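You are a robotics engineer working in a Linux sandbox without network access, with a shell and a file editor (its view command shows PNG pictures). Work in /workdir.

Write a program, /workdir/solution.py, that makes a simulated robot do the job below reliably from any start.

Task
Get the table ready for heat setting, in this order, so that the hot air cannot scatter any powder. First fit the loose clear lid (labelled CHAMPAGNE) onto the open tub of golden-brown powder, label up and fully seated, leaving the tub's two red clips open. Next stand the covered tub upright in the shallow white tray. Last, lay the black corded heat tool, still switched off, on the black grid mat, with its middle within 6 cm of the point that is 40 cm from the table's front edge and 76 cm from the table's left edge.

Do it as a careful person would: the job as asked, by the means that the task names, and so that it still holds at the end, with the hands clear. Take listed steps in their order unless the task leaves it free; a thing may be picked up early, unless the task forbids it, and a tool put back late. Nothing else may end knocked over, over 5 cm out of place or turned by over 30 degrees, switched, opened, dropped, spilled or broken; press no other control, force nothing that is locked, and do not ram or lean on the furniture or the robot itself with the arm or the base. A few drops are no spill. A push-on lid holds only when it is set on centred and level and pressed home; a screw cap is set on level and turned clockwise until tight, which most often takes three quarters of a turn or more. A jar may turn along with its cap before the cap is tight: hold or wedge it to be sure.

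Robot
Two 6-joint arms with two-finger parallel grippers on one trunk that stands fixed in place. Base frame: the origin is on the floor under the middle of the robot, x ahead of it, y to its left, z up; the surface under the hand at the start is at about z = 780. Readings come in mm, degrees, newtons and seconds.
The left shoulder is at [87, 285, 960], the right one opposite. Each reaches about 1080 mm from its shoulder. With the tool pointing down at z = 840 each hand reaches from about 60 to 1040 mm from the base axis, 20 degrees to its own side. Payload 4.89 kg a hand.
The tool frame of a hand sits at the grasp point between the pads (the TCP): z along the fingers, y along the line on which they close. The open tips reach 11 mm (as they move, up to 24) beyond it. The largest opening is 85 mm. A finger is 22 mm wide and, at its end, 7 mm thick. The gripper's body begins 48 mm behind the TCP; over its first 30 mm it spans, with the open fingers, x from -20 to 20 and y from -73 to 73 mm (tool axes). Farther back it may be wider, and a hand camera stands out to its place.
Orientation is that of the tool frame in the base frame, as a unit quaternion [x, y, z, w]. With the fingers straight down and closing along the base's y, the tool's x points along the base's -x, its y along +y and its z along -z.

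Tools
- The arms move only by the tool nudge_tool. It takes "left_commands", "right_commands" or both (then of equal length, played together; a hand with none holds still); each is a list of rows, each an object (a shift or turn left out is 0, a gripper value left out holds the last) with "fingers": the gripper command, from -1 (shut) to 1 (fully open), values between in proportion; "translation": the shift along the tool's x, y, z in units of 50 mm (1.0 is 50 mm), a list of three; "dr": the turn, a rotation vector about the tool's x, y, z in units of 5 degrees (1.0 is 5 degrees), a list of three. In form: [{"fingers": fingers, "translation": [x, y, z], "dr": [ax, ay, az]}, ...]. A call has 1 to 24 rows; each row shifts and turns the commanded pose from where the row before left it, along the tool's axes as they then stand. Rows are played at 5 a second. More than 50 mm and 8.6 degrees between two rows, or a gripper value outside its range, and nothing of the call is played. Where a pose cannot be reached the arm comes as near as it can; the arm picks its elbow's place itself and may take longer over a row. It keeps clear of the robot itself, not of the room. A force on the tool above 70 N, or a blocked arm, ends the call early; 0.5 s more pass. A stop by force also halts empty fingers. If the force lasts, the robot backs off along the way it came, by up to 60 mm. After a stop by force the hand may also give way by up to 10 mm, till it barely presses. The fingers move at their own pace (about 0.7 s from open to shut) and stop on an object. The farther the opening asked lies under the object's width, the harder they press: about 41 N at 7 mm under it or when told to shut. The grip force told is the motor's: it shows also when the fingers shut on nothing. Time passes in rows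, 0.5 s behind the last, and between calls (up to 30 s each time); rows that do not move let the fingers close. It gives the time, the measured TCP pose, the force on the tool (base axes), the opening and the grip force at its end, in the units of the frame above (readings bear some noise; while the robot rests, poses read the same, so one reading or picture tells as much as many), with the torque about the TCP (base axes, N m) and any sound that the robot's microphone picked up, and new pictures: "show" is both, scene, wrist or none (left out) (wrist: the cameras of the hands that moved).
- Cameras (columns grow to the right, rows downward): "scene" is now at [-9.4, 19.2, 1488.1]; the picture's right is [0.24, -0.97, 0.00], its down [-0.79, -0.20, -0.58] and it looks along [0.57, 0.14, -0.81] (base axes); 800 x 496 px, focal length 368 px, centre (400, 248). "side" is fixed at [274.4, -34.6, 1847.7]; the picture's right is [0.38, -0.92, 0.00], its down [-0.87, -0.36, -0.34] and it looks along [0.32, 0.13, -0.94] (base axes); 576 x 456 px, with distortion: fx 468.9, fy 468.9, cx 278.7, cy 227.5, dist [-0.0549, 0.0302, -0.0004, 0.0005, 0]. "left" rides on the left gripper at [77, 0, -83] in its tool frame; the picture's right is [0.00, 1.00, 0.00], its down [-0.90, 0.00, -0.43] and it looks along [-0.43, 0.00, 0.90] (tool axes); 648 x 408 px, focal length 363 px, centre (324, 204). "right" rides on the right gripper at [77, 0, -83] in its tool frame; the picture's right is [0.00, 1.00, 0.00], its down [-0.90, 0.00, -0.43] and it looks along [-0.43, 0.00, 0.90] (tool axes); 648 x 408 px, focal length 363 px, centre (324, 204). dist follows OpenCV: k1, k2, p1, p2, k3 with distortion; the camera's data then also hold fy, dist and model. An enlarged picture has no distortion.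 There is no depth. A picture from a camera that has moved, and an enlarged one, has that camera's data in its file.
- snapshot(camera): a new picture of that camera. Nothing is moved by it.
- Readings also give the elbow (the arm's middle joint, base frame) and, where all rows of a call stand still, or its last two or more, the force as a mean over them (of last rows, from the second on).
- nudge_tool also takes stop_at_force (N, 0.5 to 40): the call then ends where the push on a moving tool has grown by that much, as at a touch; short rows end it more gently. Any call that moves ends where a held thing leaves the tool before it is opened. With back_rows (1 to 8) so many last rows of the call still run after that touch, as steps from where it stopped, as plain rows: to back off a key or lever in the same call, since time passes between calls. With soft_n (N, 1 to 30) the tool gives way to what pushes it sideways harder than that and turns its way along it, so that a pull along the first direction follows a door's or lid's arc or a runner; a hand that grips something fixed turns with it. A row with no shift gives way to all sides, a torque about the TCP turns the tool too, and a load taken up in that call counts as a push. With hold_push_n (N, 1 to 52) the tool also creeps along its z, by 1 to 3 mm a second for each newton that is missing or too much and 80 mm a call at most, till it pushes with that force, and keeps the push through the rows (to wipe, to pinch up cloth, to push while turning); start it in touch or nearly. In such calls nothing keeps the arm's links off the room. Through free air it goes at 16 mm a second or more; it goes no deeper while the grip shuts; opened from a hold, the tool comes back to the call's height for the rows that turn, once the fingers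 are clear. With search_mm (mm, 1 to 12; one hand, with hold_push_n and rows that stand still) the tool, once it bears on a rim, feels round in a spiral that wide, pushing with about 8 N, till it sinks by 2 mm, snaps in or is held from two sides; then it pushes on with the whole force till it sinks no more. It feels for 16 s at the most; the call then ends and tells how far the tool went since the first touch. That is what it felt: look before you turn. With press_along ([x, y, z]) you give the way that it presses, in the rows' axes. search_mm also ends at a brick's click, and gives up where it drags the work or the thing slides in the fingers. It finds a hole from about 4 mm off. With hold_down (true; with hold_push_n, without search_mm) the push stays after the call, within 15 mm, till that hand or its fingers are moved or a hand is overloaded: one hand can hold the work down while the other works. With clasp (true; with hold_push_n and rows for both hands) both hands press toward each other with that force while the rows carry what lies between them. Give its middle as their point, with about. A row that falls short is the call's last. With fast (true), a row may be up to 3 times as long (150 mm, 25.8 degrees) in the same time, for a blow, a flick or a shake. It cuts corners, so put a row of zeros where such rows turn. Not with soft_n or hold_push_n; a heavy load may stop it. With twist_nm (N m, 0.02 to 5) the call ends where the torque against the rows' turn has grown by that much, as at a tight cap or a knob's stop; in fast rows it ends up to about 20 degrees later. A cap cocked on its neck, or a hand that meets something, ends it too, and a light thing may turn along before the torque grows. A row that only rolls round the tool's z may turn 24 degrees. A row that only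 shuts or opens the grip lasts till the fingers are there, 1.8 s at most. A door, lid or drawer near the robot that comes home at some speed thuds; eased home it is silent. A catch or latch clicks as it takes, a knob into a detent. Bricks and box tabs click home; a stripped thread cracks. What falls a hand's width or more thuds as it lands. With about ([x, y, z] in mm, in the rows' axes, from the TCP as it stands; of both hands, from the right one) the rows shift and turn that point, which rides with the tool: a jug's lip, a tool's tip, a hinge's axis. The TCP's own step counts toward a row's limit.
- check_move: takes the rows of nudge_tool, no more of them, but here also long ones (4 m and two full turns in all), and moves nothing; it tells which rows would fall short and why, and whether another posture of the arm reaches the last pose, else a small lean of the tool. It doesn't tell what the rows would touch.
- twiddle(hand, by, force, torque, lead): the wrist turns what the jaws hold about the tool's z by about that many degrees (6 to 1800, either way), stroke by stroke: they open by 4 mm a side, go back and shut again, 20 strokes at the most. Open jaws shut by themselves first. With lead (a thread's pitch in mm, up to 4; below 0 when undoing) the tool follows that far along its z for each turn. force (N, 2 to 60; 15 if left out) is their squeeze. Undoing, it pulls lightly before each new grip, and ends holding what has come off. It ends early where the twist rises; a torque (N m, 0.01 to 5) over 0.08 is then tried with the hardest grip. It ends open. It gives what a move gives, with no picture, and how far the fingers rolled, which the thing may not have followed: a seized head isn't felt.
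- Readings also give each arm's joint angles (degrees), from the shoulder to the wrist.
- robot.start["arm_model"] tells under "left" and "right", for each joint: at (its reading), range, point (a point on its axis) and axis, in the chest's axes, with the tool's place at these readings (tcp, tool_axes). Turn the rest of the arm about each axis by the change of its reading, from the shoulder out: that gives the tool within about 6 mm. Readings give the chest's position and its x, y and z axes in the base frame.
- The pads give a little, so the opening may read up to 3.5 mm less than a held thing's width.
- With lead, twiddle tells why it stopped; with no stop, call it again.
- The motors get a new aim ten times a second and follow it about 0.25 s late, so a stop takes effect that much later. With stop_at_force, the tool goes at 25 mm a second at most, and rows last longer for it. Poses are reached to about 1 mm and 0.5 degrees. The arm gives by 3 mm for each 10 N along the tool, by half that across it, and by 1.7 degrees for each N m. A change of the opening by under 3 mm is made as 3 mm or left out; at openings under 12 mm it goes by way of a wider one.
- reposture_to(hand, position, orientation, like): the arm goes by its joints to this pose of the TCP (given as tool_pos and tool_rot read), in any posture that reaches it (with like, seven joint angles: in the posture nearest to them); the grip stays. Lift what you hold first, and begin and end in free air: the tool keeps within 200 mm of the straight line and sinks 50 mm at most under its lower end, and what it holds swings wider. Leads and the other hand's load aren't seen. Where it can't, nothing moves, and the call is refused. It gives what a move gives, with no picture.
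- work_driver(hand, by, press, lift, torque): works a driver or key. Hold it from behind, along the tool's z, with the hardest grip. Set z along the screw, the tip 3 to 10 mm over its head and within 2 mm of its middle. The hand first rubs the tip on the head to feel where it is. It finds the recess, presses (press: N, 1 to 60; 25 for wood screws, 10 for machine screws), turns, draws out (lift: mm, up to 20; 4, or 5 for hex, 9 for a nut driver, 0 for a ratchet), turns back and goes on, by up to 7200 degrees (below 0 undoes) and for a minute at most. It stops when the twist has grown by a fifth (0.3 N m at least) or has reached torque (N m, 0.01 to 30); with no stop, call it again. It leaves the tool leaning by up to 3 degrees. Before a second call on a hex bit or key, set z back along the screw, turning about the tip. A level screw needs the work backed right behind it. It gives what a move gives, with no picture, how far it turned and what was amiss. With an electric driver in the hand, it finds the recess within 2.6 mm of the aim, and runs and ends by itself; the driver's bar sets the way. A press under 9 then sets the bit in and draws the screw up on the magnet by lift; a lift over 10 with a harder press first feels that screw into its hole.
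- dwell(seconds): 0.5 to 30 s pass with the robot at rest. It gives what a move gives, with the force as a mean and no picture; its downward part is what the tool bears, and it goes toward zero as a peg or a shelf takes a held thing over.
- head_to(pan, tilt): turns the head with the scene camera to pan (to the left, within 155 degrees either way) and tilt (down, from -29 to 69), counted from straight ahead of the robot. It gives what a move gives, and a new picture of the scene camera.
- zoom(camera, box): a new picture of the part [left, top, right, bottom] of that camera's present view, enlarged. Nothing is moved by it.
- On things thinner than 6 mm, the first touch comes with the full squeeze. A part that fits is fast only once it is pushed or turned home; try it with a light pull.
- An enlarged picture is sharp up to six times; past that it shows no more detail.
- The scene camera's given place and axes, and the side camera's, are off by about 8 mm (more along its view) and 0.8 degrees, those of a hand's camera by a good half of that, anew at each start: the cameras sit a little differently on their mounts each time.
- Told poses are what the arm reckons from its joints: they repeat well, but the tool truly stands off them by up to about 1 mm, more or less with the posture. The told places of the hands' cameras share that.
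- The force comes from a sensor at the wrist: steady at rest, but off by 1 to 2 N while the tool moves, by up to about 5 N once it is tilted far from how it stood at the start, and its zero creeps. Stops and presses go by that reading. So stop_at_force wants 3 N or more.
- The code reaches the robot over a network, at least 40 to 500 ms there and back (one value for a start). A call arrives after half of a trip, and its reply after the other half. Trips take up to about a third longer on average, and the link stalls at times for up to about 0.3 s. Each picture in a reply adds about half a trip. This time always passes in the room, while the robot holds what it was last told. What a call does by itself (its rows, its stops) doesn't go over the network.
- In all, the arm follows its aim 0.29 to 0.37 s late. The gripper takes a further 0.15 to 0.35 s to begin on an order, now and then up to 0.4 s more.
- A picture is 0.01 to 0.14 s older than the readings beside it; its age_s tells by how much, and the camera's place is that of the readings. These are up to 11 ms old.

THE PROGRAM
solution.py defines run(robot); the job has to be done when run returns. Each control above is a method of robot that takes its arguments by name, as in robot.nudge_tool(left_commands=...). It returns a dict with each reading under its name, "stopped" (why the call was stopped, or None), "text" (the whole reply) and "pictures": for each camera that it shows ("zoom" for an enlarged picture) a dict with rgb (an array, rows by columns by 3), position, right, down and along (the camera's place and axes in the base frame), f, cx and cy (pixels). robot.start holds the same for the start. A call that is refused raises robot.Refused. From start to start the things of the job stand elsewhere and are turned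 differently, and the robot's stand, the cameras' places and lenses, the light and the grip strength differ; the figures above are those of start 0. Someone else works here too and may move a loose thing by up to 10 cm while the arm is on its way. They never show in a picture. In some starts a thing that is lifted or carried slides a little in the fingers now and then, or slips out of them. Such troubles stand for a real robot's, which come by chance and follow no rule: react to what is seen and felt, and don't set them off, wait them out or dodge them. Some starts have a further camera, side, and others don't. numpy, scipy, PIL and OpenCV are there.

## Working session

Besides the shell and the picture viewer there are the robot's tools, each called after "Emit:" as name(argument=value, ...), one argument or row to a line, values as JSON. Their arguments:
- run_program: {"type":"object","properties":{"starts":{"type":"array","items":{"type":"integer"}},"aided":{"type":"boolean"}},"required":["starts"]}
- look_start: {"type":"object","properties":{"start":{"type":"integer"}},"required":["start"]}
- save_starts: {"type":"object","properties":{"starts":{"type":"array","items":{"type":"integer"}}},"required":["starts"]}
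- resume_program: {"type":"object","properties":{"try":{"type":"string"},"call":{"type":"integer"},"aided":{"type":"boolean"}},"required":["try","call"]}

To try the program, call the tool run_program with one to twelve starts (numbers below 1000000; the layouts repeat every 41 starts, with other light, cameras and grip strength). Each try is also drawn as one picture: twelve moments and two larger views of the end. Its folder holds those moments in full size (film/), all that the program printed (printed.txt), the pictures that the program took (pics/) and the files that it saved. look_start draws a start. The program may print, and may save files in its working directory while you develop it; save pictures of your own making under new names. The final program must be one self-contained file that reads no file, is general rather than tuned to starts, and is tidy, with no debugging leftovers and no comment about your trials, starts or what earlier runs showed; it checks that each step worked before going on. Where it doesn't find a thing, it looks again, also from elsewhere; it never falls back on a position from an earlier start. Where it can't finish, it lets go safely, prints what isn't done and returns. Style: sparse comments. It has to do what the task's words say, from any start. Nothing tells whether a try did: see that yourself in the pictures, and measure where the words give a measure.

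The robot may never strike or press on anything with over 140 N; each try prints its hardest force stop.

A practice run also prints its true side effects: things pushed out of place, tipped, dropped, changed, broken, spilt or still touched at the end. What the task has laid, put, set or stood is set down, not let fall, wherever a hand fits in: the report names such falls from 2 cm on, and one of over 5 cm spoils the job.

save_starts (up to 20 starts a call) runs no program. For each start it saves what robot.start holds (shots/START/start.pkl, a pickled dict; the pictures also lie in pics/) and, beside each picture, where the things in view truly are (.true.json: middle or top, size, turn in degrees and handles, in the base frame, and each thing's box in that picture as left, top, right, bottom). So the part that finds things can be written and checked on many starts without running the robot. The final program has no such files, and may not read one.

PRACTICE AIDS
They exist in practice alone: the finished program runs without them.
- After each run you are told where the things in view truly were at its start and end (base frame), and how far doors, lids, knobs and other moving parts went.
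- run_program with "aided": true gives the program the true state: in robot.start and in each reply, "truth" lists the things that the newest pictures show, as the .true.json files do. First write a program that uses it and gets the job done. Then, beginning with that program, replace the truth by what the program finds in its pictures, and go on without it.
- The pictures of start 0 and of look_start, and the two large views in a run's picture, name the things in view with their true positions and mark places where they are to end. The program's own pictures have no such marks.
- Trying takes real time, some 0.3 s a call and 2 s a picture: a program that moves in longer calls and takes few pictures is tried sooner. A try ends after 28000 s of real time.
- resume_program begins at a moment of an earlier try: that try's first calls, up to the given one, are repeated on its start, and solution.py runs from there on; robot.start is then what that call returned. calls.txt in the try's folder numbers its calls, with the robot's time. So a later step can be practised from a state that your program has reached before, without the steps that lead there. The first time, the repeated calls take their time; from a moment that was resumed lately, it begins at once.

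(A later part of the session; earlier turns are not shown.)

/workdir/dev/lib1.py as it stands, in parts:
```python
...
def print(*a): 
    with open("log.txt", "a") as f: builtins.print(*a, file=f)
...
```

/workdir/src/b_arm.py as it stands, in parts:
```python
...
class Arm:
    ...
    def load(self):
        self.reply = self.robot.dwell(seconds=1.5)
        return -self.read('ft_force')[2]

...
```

```bash
cd /workdir; cat > dev/lg.py <<'E'
import sys,glob,re
run=glob.glob(f'/workdir/runs/{sys.argv[1]}')[0]
a,b=(int(sys.argv[2]),int(sys.argv[3])) if len(sys.argv)>3 else (0,9999)
full=len(sys.argv)>3; n=0
for l in open(run+'/log.txt'):
    m=re.match(r'(\d+) ',l)
    if m: n=int(m[1])
    if not a<=n<=b: continue
    if l.startswith('      T') and 'T' not in sys.argv: continue
    if full or l.startswith('  #') or 'heard' in l: print((f'{n}' if l.startswith('  #') else '')+l.rstrip()[:190])
E
python3 dev/lg.py 011_start0 | head -50; python3 dev/lg.py 011_start1 | head -40
```

```text
3  # edge ([ 346. 1000.  780.] 0.00 0.91)
6  # candidate lid [500.1  10.  790. ] ([499.6  10.9 790. ] 25.50 0.85)
7  # candidate tub [846.5 139.5 820. ] ([845.6 139.  820. ] 115.50 0.95)
8  # candidate tray [468.6 390.9 795. ] ([467.7 390.5 795. ] 116.50 0.85)
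9  # candidate heat tool [ 503.  -257.3  810. ] ([ 503.8 -257.9  810. ] 243.00 0.86)
12  # edge ([347.  34. 780.] 1.00 0.90)
12  # goal [746.8 240.4 786. ] [ 346. 1000.  780.] [347.  34. 780.]
14  # inspect lid [499.6  10.9 790. ] ([516.9  -4.7 790. ] 22.50 0.80)
14  # confirm ([518.2  -4.6 793.9] 25.13 0.00 0.45)
18  # calibrate [([524.6  -0.4 792.6] 24.93 0.00 0.85), ([514.9   0.  793.2] 24.96 0.00 0.86)]
20  # inspect tub [845.6 139.  820. ] ([869.5 128.4 820. ] 116.50 0.96)
23  # rim ([870.8 127.9 827.7] -63.49 0.00 0.91)
26  # inspect lid [518.2  -4.6 793.9] ([518.2   0.8 790. ] 23.50 0.82)
26  # confirm ([518.8  -0.  792.9] 25.19 0.00 0.56)
29  # lid ([519.7   0.1 791.6] 25.08 0.00 0.88)
35  # hover ([868.5 125.8 820. ] 114.50 0.77)
35  # held ([869.9 127.3 897.1] -63.17 -0.23 0.76) [870.4 128.2 902.9] -63.34
35  # held ([869.8 127.4 897.3] -63.12 0.00 0.76)
38  # touch 0 0 [ 0.  -0.1  1.9]
39 L t75.7 [871.4, 128.4, 835.3] F[-1.7, 0.5, 14.4] o78.4 g36.4 22 ['heard: snap']
39  # press [ 0.  -0.3 -1. ]
45  # inspect tray [467.7 390.5 795. ] ([487.3 382.3 795. ] 116.50 0.85)
47  # inspect tub [869.5 128.4 820. ] ([873.2 128.2 820. ] 116.00 0.93)
49  # lid ([872.1 128.4 830.1] -64.12 0.00 0.70)
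56  # load 1.50 ([866.7 141.5 849.8] 114.50 0.78)
58  # tray ([475.1 398.2 795. ] 127.50 0.57) ([487.3 382.3 795. ] 116.50 0.85)
59  # floor [486.5 381.1 833. ]
64  # inspect tub [486.5 381.1 820. ] ([486.5 381.1 820. ] 117.00 0.93)
66  # inspect tray [487.3 382.3 795. ] ([486.3 382.1 795. ] 116.50 0.62)
69  # candidate tray [852.7 400.5 795. ] ([852.5 401.5 795. ] 6.50 0.70)
71  # inspect tray [852.5 401.5 795. ] ([889.8 402.3 795. ] 7.50 0.63)
72  # candidate tray [900.9 827.8 795. ] ([947.8 875.  795. ] 2.50 0.52)
73  # candidate tray [467.6 390.6 795. ] ([467.6 390.6 795. ] 116.00 0.66)
75  # inspect tray [467.6 390.6 795. ] ([485.3 381.8 795. ] 115.50 0.64)
77  # inspect tray [476. 550. 795.] ([486.5 383.  795. ] 116.00 0.60)
79  # inspect tray [486.5 383.  795. ] ([485.9 381.9 795. ] 116.50 0.64)
81  # inspect tray [706. 550. 795.] ([717.4 648.1 795. ] 158.50 0.21)
83  # inspect tray [936. 550. 795.] ([894.3 407.3 795. ] 8.50 0.64)
85  # inspect tray [894.3 407.3 795. ] ([892.1 401.  795. ] 7.50 0.64)
87  # inspect tray [936. 330. 795.] ([893.9 397.1 795. ] 7.50 0.65)
89  # inspect tray [893.9 397.1 795. ] ([892.3 401.9 795. ] 6.50 0.64)
91  # inspect tray [706. 330. 795.] ([872.5 391.8 795. ] 38.00 0.52)
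93  # inspect tray [476. 330. 795.] ([485.1 381.5 795. ] 116.50 0.65)
95  # inspect tray [485.1 381.5 795. ] ([486.  381.9 795. ] 116.50 0.64)
97  # inspect tray [476. 110. 795.] ([574.  257.4 795. ] 141.00 0.11)
99  # inspect tray [706. 110. 795.] ([708.2  -1.9 795. ] 30.00 0.19)
101  # inspect tray [936. 110. 795.] ([817.1 -12.1 795. ] 2.00 0.25)
103  # inspect tray [ 936. -110.  795.] ([ 887.9 -184.2  795. ] 154.50 0.33)
105  # inspect tray [ 706. -110.  795.] ([ 872.5 -171.7  795. ] 149.00 0.31)
107  # inspect tray [ 476. -110.  795.] ([ 612.1 -217.3  795. ] 88.50 0.09)
3  # edge ([385.1 995.9 780. ] 2.00 0.85)
6  # candidate lid [564.    2.8 790. ] ([564.9   3.2 790. ] 25.50 0.84)
7  # candidate tub [1055.1  146.7  820. ] ([1055.1  146.7  820. ] 35.50 0.90)
8  # candidate tray [479. 414. 795.] ([479. 414. 795.] 168.00 0.81)
9  # candidate heat tool [ 783.6 -351.3  810. ] ([ 786.5 -352.   810. ] 264.50 0.78)
11  # edge ([ 388.1 -161.1  780. ] 0.00 0.93)
11  # goal [787. 237. 786.] [385.1 995.9 780. ] [ 388.1 -161.1  780. ]
13  # inspect lid [564.9   3.2 790. ] ([568.2   5.7 790. ] 24.50 0.84)
13  # confirm ([570.5   3.3 787.6] 24.89 0.00 0.29)
18  # calibrate [([568.9   0.1 785.7] 25.10 0.00 0.69), ([572.8  -0.  785.7] 25.06 0.00 0.68)]
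20  # inspect tub [1055.1  146.7  820. ] ([1062.2  140.7  820. ] 39.50 0.93)
20  # pinch left [1020.2  114.6  845. ] -50.50 35
23  # before pinch ([1058.8  138.5  820. ] 41.00 0.86)
34  # inspect tub [786.2 235.7 820. ] ([787.6 235.6 820. ] 40.50 0.97)
37  # rim ([787.8 235.3 827.5] 40.78 0.00 0.84)
40  # inspect lid [570.5   3.3 787.6] ([570.   2. 790.] 24.50 0.83)
40  # confirm ([570.6   1.5 793.9] 24.90 0.00 0.28)
43  # lid ([570.7  -0.1 791.9] 25.02 0.00 0.75)
48  # SETBACK fit_lid it slipped out of the hand
51  # inspect tub [787.6 235.6 820. ] ([787.6 235.6 820. ] 40.50 0.97)
54  # rim ([788.  235.7 827.6] 40.53 0.00 0.83)
57  # inspect lid [741.3 186.  790. ] ([718.9 179.6 790. ] 163.00 0.48)
60  # candidate lid [1098.  -356.2  790. ] ([1094.8 -356.4  790. ] 115.50 0.69)
62  # inspect lid [1094.8 -356.4  790. ] ([1071.5 -350.   790. ] 72.50 0.70)
62  # confirm ([1066.3 -348.6  782.7] 76.69 0.00 0.03)
63  # candidate lid [ 990.1 -172.8  790. ] ([1011.8 -176.4  790. ] 119.00 0.57)
67  # inspect lid [1011.8 -176.4  790. ] ([1006.8 -187.4  790. ] 92.00 0.58)
67  # confirm ([1012.5 -193.9  785.5] 87.04 0.00 0.15)
68  # candidate lid [ 822.2 -417.5  790. ] ([ 820.1 -415.4  790. ] 43.00 0.53)
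70  # inspect lid [ 820.1 -415.4  790. ] ([ 825.7 -445.1  790. ] 42.00 0.58)
70  # confirm ([ 822.5 -435.6  791.5] 36.26 0.00 0.03)
71  # candidate lid [804.9 627.7 790. ] ([810.7 585.8 790. ] 126.00 0.54)
73  # inspect lid [810.7 585.8 790. ] ([828.7 586.8 790. ] 111.50 0.63)
73  # confirm ([828.7 588.5 779.5] 95.69 0.00 0.24)
74  # candidate lid [ 819.1 -328.7  790. ] ([ 850.4 -282.4  790. ] 171.50 0.48)
76  # inspect lid [ 850.4 -282.4  790. ] ([ 809.  -341.8  790. ] 113.50 0.62)
78  # inspect lid [ 809.  -341.8  790. ] ([ 810.8 -335.7  790. ] 114.50 0.58)
78  # confirm ([ 799.9 -330.5  797.2] 114.94 0.00 0.03)
79  # candidate lid [806.  711.9 790. ] ([808.1 712.3 790. ] 124.50 0.55)
81  # inspect lid [808.1 712.3 790. ] ([828.8 586.7 790. ] 114.50 0.57)
```

View /workdir/runs/011_start1/film.png

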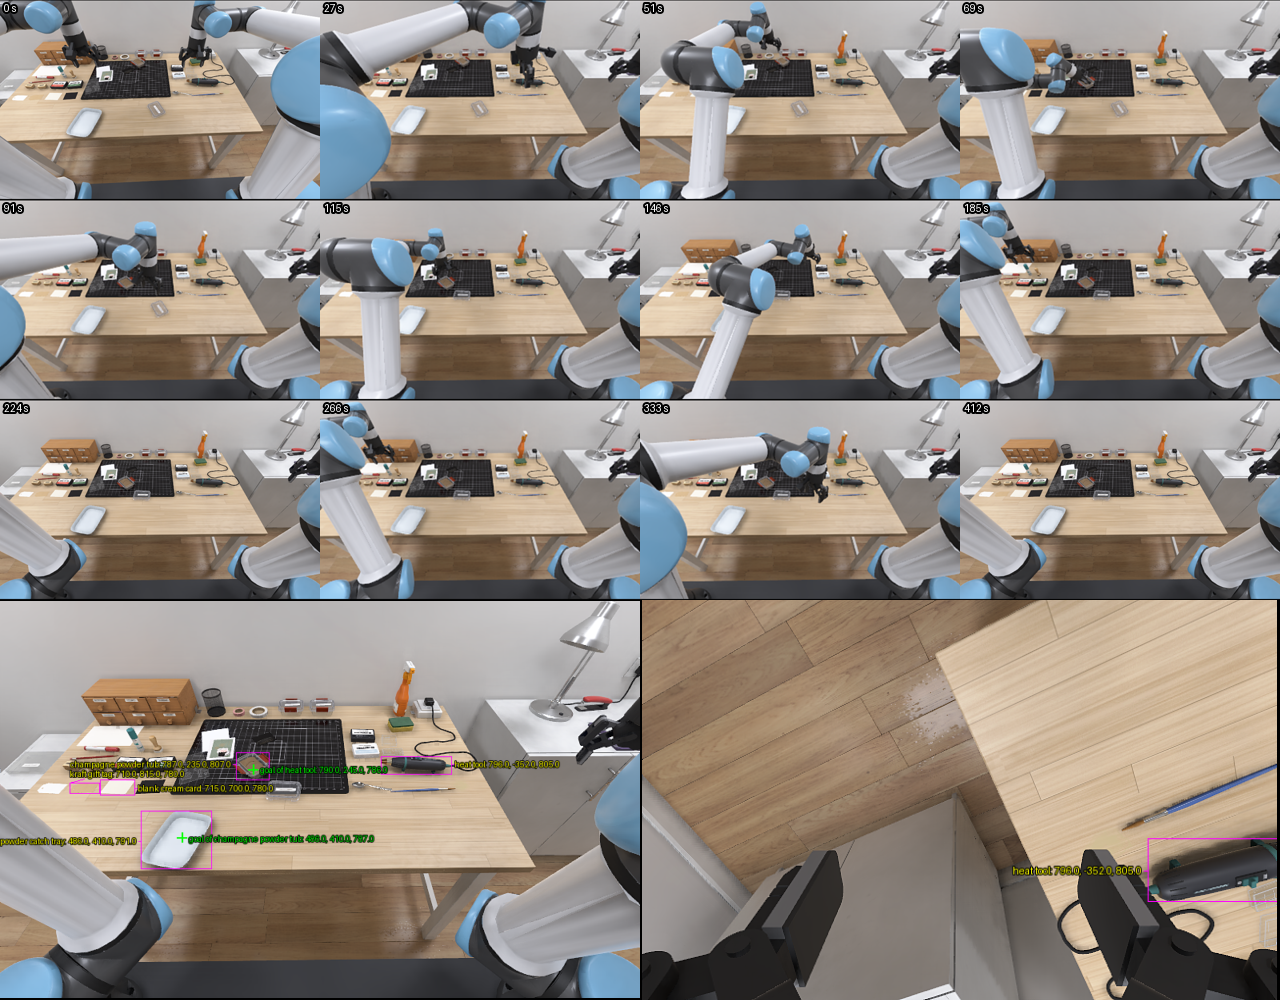

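```bash
cd /workdir; python3 dev/lg.py 011_start1 21 57 T | cut -c1-200; python3 dev/lg.py 011_start0 30 62 | grep -v '#'; python3 dev/lg.py 011_start0 108 180 | grep -B4 SETB; tail -1 runs/011_start0/log.txt; cat runs/011_start1/printed.txt | head; ls runs/011_start1/pics | head -50 | tr '\n' ' '; cat runs/011_start1/pics/013_left.json
```

```text
21 L t53.6 [924.9, 183.5, 999.8] F[0.5, -0.5, -0.3] o29.6 g0.0
22 L t56.1 [1019.6, 114.3, 885.5] F[1.2, -0.4, -0.3] o29.6 g0.0
23 snapshot {'camera': 'left'}
      T champagne powder tub [1064.0, 140.0, 807.0] -50.0
      T powder catch tray [486.0, 410.0, 791.0] 167.0
      T heat tool [796.0, -352.0, 805.0] -97.0
23  # before pinch ([1058.8  138.5  820. ] 41.00 0.86)
24 L t60.6 [1020.1, 114.3, 844.0] F[0.8, -0.2, -0.4] o29.6 g0.1 4.0
25 L t62.4 [1020.4, 114.3, 845.2] F[1.2, -1.0, 1.7] o3.2 g38.1
26 L t64.2 [1020.3, 114.2, 857.1] F[0.7, -0.1, -2.4] o2.8 g37.9
27 L t69.3 [744.2, 210.2, 858.6] F[0.5, -0.3, -2.2] o2.4 g37.4
28 L t71.7 [744.2, 209.6, 850.1] F[0.6, -0.1, -0.1] o2.8 g38.2 4.0 ['stopped in row 8 (left hand): the force on the tool changed by as much as was asked; the commanded pose now li']
29 L t73.4 [744.8, 209.7, 846.6] F[1.2, -0.8, 0.5] o3.2 g38.3 4.0 ['stopped in row 4 (left hand): the force on the tool changed by as much as was asked; the commanded pose now li']
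30 L t75.0 [744.1, 209.9, 845.8] F[1.5, -0.1, -0.4] o26.8 g0.0
31 L t76.5 [743.7, 209.9, 879.9] F[0.5, -0.2, -1.4] o26.8 g0.1
32 L t78.5 [743.8, 209.8, 879.7] F[0.4, -0.4, -1.3] o85.2 g0.0
33 L t80.9 [723.2, 251.3, 1036.1] F[0.2, -0.1, -0.5] o85.2 g0.0
34 snapshot {'camera': 'left'}
      T champagne powder tub [787.0, 235.0, 807.0] -49.0
      T powder catch tray [486.0, 410.0, 791.0] 167.0
      T heat tool [796.0, -352.0, 805.0] -97.0
34  # inspect tub [786.2 235.7 820. ] ([787.6 235.6 820. ] 40.50 0.97)
35 L t84.3 [787.2, 235.8, 879.2] F[-0.2, 0.5, -0.2] o85.2 g0.0
36 L t85.6 [787.4, 235.9, 864.5] F[0.4, 0.5, 0.2] o85.2 g0.1
37 snapshot {'camera': 'left'}
      T champagne powder tub [787.0, 235.0, 807.0] -49.0
      T powder catch tray [486.0, 410.0, 791.0] 167.0
      T heat tool [796.0, -352.0, 805.0] -97.0
37  # rim ([787.8 235.3 827.5] 40.78 0.00 0.84)
38 L t87.6 [787.6, 235.8, 879.0] F[0.5, 0.4, -0.2] o85.2 g0.1
39 L t90.8 [519.7, 46.4, 1005.0] F[0.4, 0.4, -0.5] o85.2 g0.1
40 snapshot {'camera': 'left'}
      T champagne powder tub [787.0, 235.0, 807.0] -49.0
      T powder catch tray [486.0, 410.0, 791.0] 167.0
      T heat tool [796.0, -352.0, 805.0] -97.0
      T champagne tub lid [570.0, 0.0, 786.0] -65.0
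40  # inspect lid [570.5   3.3 787.6] ([570.   2. 790.] 24.50 0.83)
40  # confirm ([570.6   1.5 793.9] 24.90 0.00 0.28)
41 L t95.2 [569.9, 1.7, 879.6] F[0.0, -0.1, 0.5] o85.2 g0.0
42 L t96.4 [570.9, 1.4, 853.7] F[0.4, -0.1, 0.0] o85.2 g0.1
43 snapshot {'camera': 'left'}
      T champagne powder tub [787.0, 235.0, 807.0] -49.0
      T powder catch tray [486.0, 410.0, 791.0] 167.0
      T heat tool [796.0, -352.0, 805.0] -97.0
      T champagne tub lid [570.0, 0.0, 786.0] -65.0
43  # lid ([570.7  -0.1 791.9] 25.02 0.00 0.75)
44 L t98.6 [570.8, -0.1, 812.4] F[0.3, 0.3, 0.4] o85.2 g0.1
45 L t100.9 [570.8, 0.0, 796.7] F[0.7, 0.0, 1.0] o85.2 g0.0 4.0
46 L t102.7 [570.7, 0.0, 797.0] F[1.1, 0.3, 1.4] o78.4 g37.7
47 L t105.2 [570.7, -0.5, 869.1] F[-0.2, 0.5, -0.8] o78.0 g37.6
48 L t108.1 [741.3, 186.0, 896.5] F[0.3, -0.1, -0.5] o68.4 g0.1  ['stopped in row 11 (left hand): the held thing left the tool; the commanded pose is now the measured one']
48  # SETBACK fit_lid it slipped out of the hand
49 L t109.7 [741.3, 186.0, 896.3] F[0.6, 0.0, -0.7] o85.2 g0.0
50 L t112.1 [725.0, 252.6, 1034.9] F[0.5, 0.0, -0.9] o85.2 g0.0
51 snapshot {'camera': 'left'}
      T champagne powder tub [787.0, 235.0, 807.0] -50.0
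      T powder catch tray [486.0, 410.0, 791.0] 167.0
      T heat tool [796.0, -352.0, 805.0] -97.0
      T champagne tub lid [681.0, 118.0, 792.0] -5.0
51  # inspect tub [787.6 235.6 820. ] ([787.6 235.6 820. ] 40.50 0.97)
52 L t115.4 [787.2, 235.6, 879.3] F[0.4, 0.6, 0.3] o85.2 g0.1
53 L t116.7 [787.6, 235.8, 865.0] F[0.3, -0.2, 0.4] o85.2 g0.0
54 snapshot {'camera': 'left'}
      T champagne powder tub [787.0, 235.0, 807.0] -50.0
      T powder catch tray [486.0, 410.0, 791.0] 167.0
      T heat tool [796.0, -352.0, 805.0] -97.0
      T champagne tub lid [681.0, 118.0, 792.0] -5.0
54  # rim ([788.  235.7 827.6] 40.53 0.00 0.83)
55 L t118.8 [787.2, 235.9, 879.9] F[0.1, -0.5, 0.4] o85.2 g0.2
56 L t121.5 [680.5, 207.4, 1005.0] F[0.1, 0.6, -0.2] o85.2 g0.2
57 snapshot {'camera': 'left'}
      T champagne powder tub [787.0, 235.0, 807.0] -50.0
      T powder catch tray [486.0, 410.0, 791.0] 167.0
      T heat tool [796.0, -352.0, 805.0] -97.0
      T champagne tub lid [681.0, 118.0, 792.0] -5.0
57  # inspect lid [741.3 186.  790. ] ([718.9 179.6 790. ] 163.00 0.48)
30 L t57.3 [519.3, -0.2, 811.8] F[0.6, 0.2, 0.9] o85.1 g0.2
31 L t59.3 [519.6, 0.9, 796.9] F[0.4, 0.0, 0.2] o85.1 g0.0 4.0
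32 L t60.6 [519.6, 0.9, 797.2] F[-0.3, 0.7, 2.8] o78.4 g36.1
33 L t62.8 [519.7, 0.3, 869.1] F[0.7, 0.7, -0.3] o78.4 g36.5
34 L t66.8 [870.4, 128.2, 902.9] F[0.3, 0.4, -0.2] o78.4 g35.9
35 snapshot {'camera': 'left'}
36 L t69.2 [871.3, 129.3, 851.7] F[1.1, 0.0, 0.2] o78.4 g35.8
37 L t70.2 [871.4, 128.4, 851.5] F[0.5, 0.6, -0.2] o78.4 g36.9
38 L t72.7 [871.4, 128.6, 838.2] F[0.9, 0.0, 0.7] o78.4 g36.4 5
39 L t75.7 [871.4, 128.4, 835.3] F[-1.7, 0.5, 14.4] o78.4 g36.4 22 ['heard: snap']
40 L t76.6 [871.4, 128.4, 835.3] F[-1.7, 0.6, 14.3] o78.4 g36.3
41 L t77.8 [871.3, 128.4, 835.3] F[-0.5, -0.1, 1.8] o78.4 g36.8 4.0 ['stopped in row 3 (left hand): the force on the tool changed by as much as was asked; the commanded pose now li']
42 L t79.2 [871.2, 128.4, 834.4] F[0.6, 0.2, -0.2] o85.1 g0.1
43 L t80.3 [871.4, 128.5, 880.2] F[0.4, 0.1, -0.7] o85.1 g0.0
44 L t83.8 [402.2, 394.2, 1007.7] F[0.3, 0.0, 0.1] o85.1 g0.1
45 snapshot {'camera': 'left'}
46 L t87.3 [809.1, 150.9, 1034.6] F[0.8, 0.3, 0.5] o85.1 g0.0
47 snapshot {'camera': 'left'}
48 L t89.6 [873.4, 129.1, 890.2] F[0.4, 0.8, -0.2] o85.1 g0.0
49 snapshot {'camera': 'left'}
50 L t91.2 [871.3, 127.6, 850.4] F[0.7, -0.4, 0.5] o85.1 g0.1
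51 L t92.2 [872.3, 129.0, 849.7] F[0.8, -0.2, -0.3] o85.1 g0.2
52 L t93.9 [872.2, 128.9, 834.6] F[0.0, -0.1, 0.1] o85.1 g0.0 4.0
53 L t95.5 [872.2, 128.9, 835.1] F[0.4, 0.1, 1.0] o78.4 g36.6
54 L t97.4 [872.8, 129.1, 865.9] F[0.8, -0.1, -1.6] o78.4 g36.9
55 L t99.6 [872.9, 129.0, 865.8] F[0.7, 0.0, -1.5] o78.4 g36.9
56 snapshot {'camera': 'left'}
57 L t105.6 [485.4, 380.7, 864.0] F[1.0, 0.2, -1.4] o78.4 g36.9
58 zoom {'camera': 'scene', 'box': [103, 212, 363, 376]}
59 L t110.4 [486.5, 381.1, 833.0] F[0.1, 0.0, 1.4] o78.4 g36.5 4.0 ['stopped in row 19 (left hand): the force on the tool changed by as much as was asked; the commanded pose now l']
60 L t111.5 [486.5, 381.1, 833.0] F[0.6, -0.2, 0.7] o78.4 g36.6 4.0 ['stopped in row 2 (left hand): the force on the tool changed by as much as was asked; the commanded pose now li']
61 L t112.9 [486.5, 381.1, 833.0] F[0.3, 0.0, 0.7] o85.1 g0.1
62 L t114.0 [486.4, 381.3, 879.8] F[0.9, -0.2, 0.0] o85.1 g0.0
113  # inspect tray [ 936. -330.  795.] ([ 882.  -203.8  795. ] 37.50 0.31)
114 L t185.3 [748.4, -170.2, 989.8] F[0.6, -0.3, -0.3] o85.1 g0.1
115 L t186.2 [745.6, -168.5, 991.9] F[0.7, -0.1, -0.1] o85.1 g0.1
116 L t187.2 [742.5, -165.7, 992.9] F[0.5, 0.4, -0.9] o85.1 g0.1
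116  # SETBACK stand_tub the left arm fell short
  # real time 380.92
SETBACK fit_lid it slipped out of the hand
SETBACK fit_lid the lid is not where it was
Not done: fitting the lid, standing the tub in the tray, laying the heat tool on the mat (the lid was not found).
000_left.json 000_left.png 000_right.json 000_right.png 000_scene.json 000_scene.png 000_side.json 000_side.png 004_left.json 004_left.png 006_scene.json 006_scene.png 007_zoom.json 007_zoom.png 008_zoom.json 008_zoom.png 009_zoom.json 009_zoom.png 010_zoom.json 010_zoom.png 014_left.json 014_left.png 017_left.json 017_left.png 019_left.json 019_left.png 024_left.json 024_left.png 027_left.json 027_left.png 031_left.json 031_left.png 046_left.json 046_left.png 049_left.json 049_left.png 053_left.json 053_left.png 058_left.json 058_left.png 068_left.json 068_left.png 072_left.json 072_left.png 075_left.json 075_left.png 078_scene.json 078_scene.png 079_zoom.json 079_zoom.png cat: runs/011_start1/pics/013_left.json: No such file or directory
```

```bash
cd /workdir; cat > dev/pics.py <<'E'
import sys,glob,re,json,cv2,numpy as np
def index(run):
    run=glob.glob(f'/workdir/runs/{run}')[0]
    calls=[int(l.split()[0]) for l in open(run+'/log.txt') if re.match(r'\d+ (snapshot|zoom|head_to)',l)]
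    files=sorted((f for f in glob.glob(run+'/pics/*.png') if not f.split('/')[-1].startswith('000')),key=lambda f:int(f.split('/')[-1].split('_')[0]))
    return dict(zip(calls[::-1],files[::-1]))
def pic(run,n):
    f=index(run)[n]; j=json.load(open(f[:-3]+'json')); j=j.get('camera_data',j)
    p={k:(np.array(v) if isinstance(v,list) else v) for k,v in j.items()}; p['rgb']=cv2.imread(f)[...,::-1].copy(); return p
if __name__=='__main__':
    ims=[]
    for a in sys.argv[1:]:
        if not a.isdigit(): run=a; continue
        im=cv2.resize(cv2.imread(index(run)[int(a)]),(648,408)); cv2.putText(im,f'{run} {a}',(5,15),0,0.5,(0,255,255),1); ims.append(im)
    c=3 if len(ims)>4 else 2
    while len(ims)%c: ims.append(ims[0]*0)
    cv2.imwrite('/workdir/v/m.png',np.vstack([np.hstack(ims[i:i+c]) for i in range(0,len(ims),c)]))
E
python3 dev/pics.py 011_start1 23 57 011_start0 49 56 58 64; cat runs/011_start1/pics/014_left.json; python3 dev/lg.py 011_start0 108 114; sed -n 1,12p runs/011_start1/calls.txt | cut -c1-150
```

```text
{"position": [455.8, -244.3, 1218.2], "right": [-1.0, -0.0017, -0.003], "down": [-0.0024, 0.9638, 0.2669], "along": [0.0025, 0.2669, -0.9638], "f": 362.9, "cx": 324.0, "cy": 204.0, "age_s": 0.039}108 L t177.1 [444.5, -272.6, 1010.4] F[0.7, 0.9, -0.3] o85.1 g0.0
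109 snapshot {'camera': 'left'}
109  # inspect tray [ 476. -330.  795.] ([ 588.3 -288.1  795. ] 71.50 0.09)
110 L t179.3 [639.5, -254.7, 995.1] F[0.0, 0.0, -0.1] o85.1 g0.1
111 snapshot {'camera': 'left'}
111  # inspect tray [ 706. -330.  795.] ([ 845.8 -222.7  795. ] 69.00 0.19)
112 L t182.3 [811.1, -224.8, 948.8] F[0.3, 0.3, -0.3] o85.1 g0.0
113 snapshot {'camera': 'left'}
113  # inspect tray [ 936. -330.  795.] ([ 882.  -203.8  795. ] 37.50 0.31)
114 L t185.3 [748.4, -170.2, 989.8] F[0.6, -0.3, -0.3] o85.1 g0.1
1 2.8 s nudge_tool
2 7.4 s nudge_tool
3 7.8 s snapshot
4 11.4 s nudge_tool
5 12.9 s head_to
6 14.3 s zoom
7 15.8 s zoom
8 17.2 s zoom
9 19.8 s zoom
10 26.5 s nudge_tool
11 27.0 s snapshot
12 32.8 s nudge_tool
```

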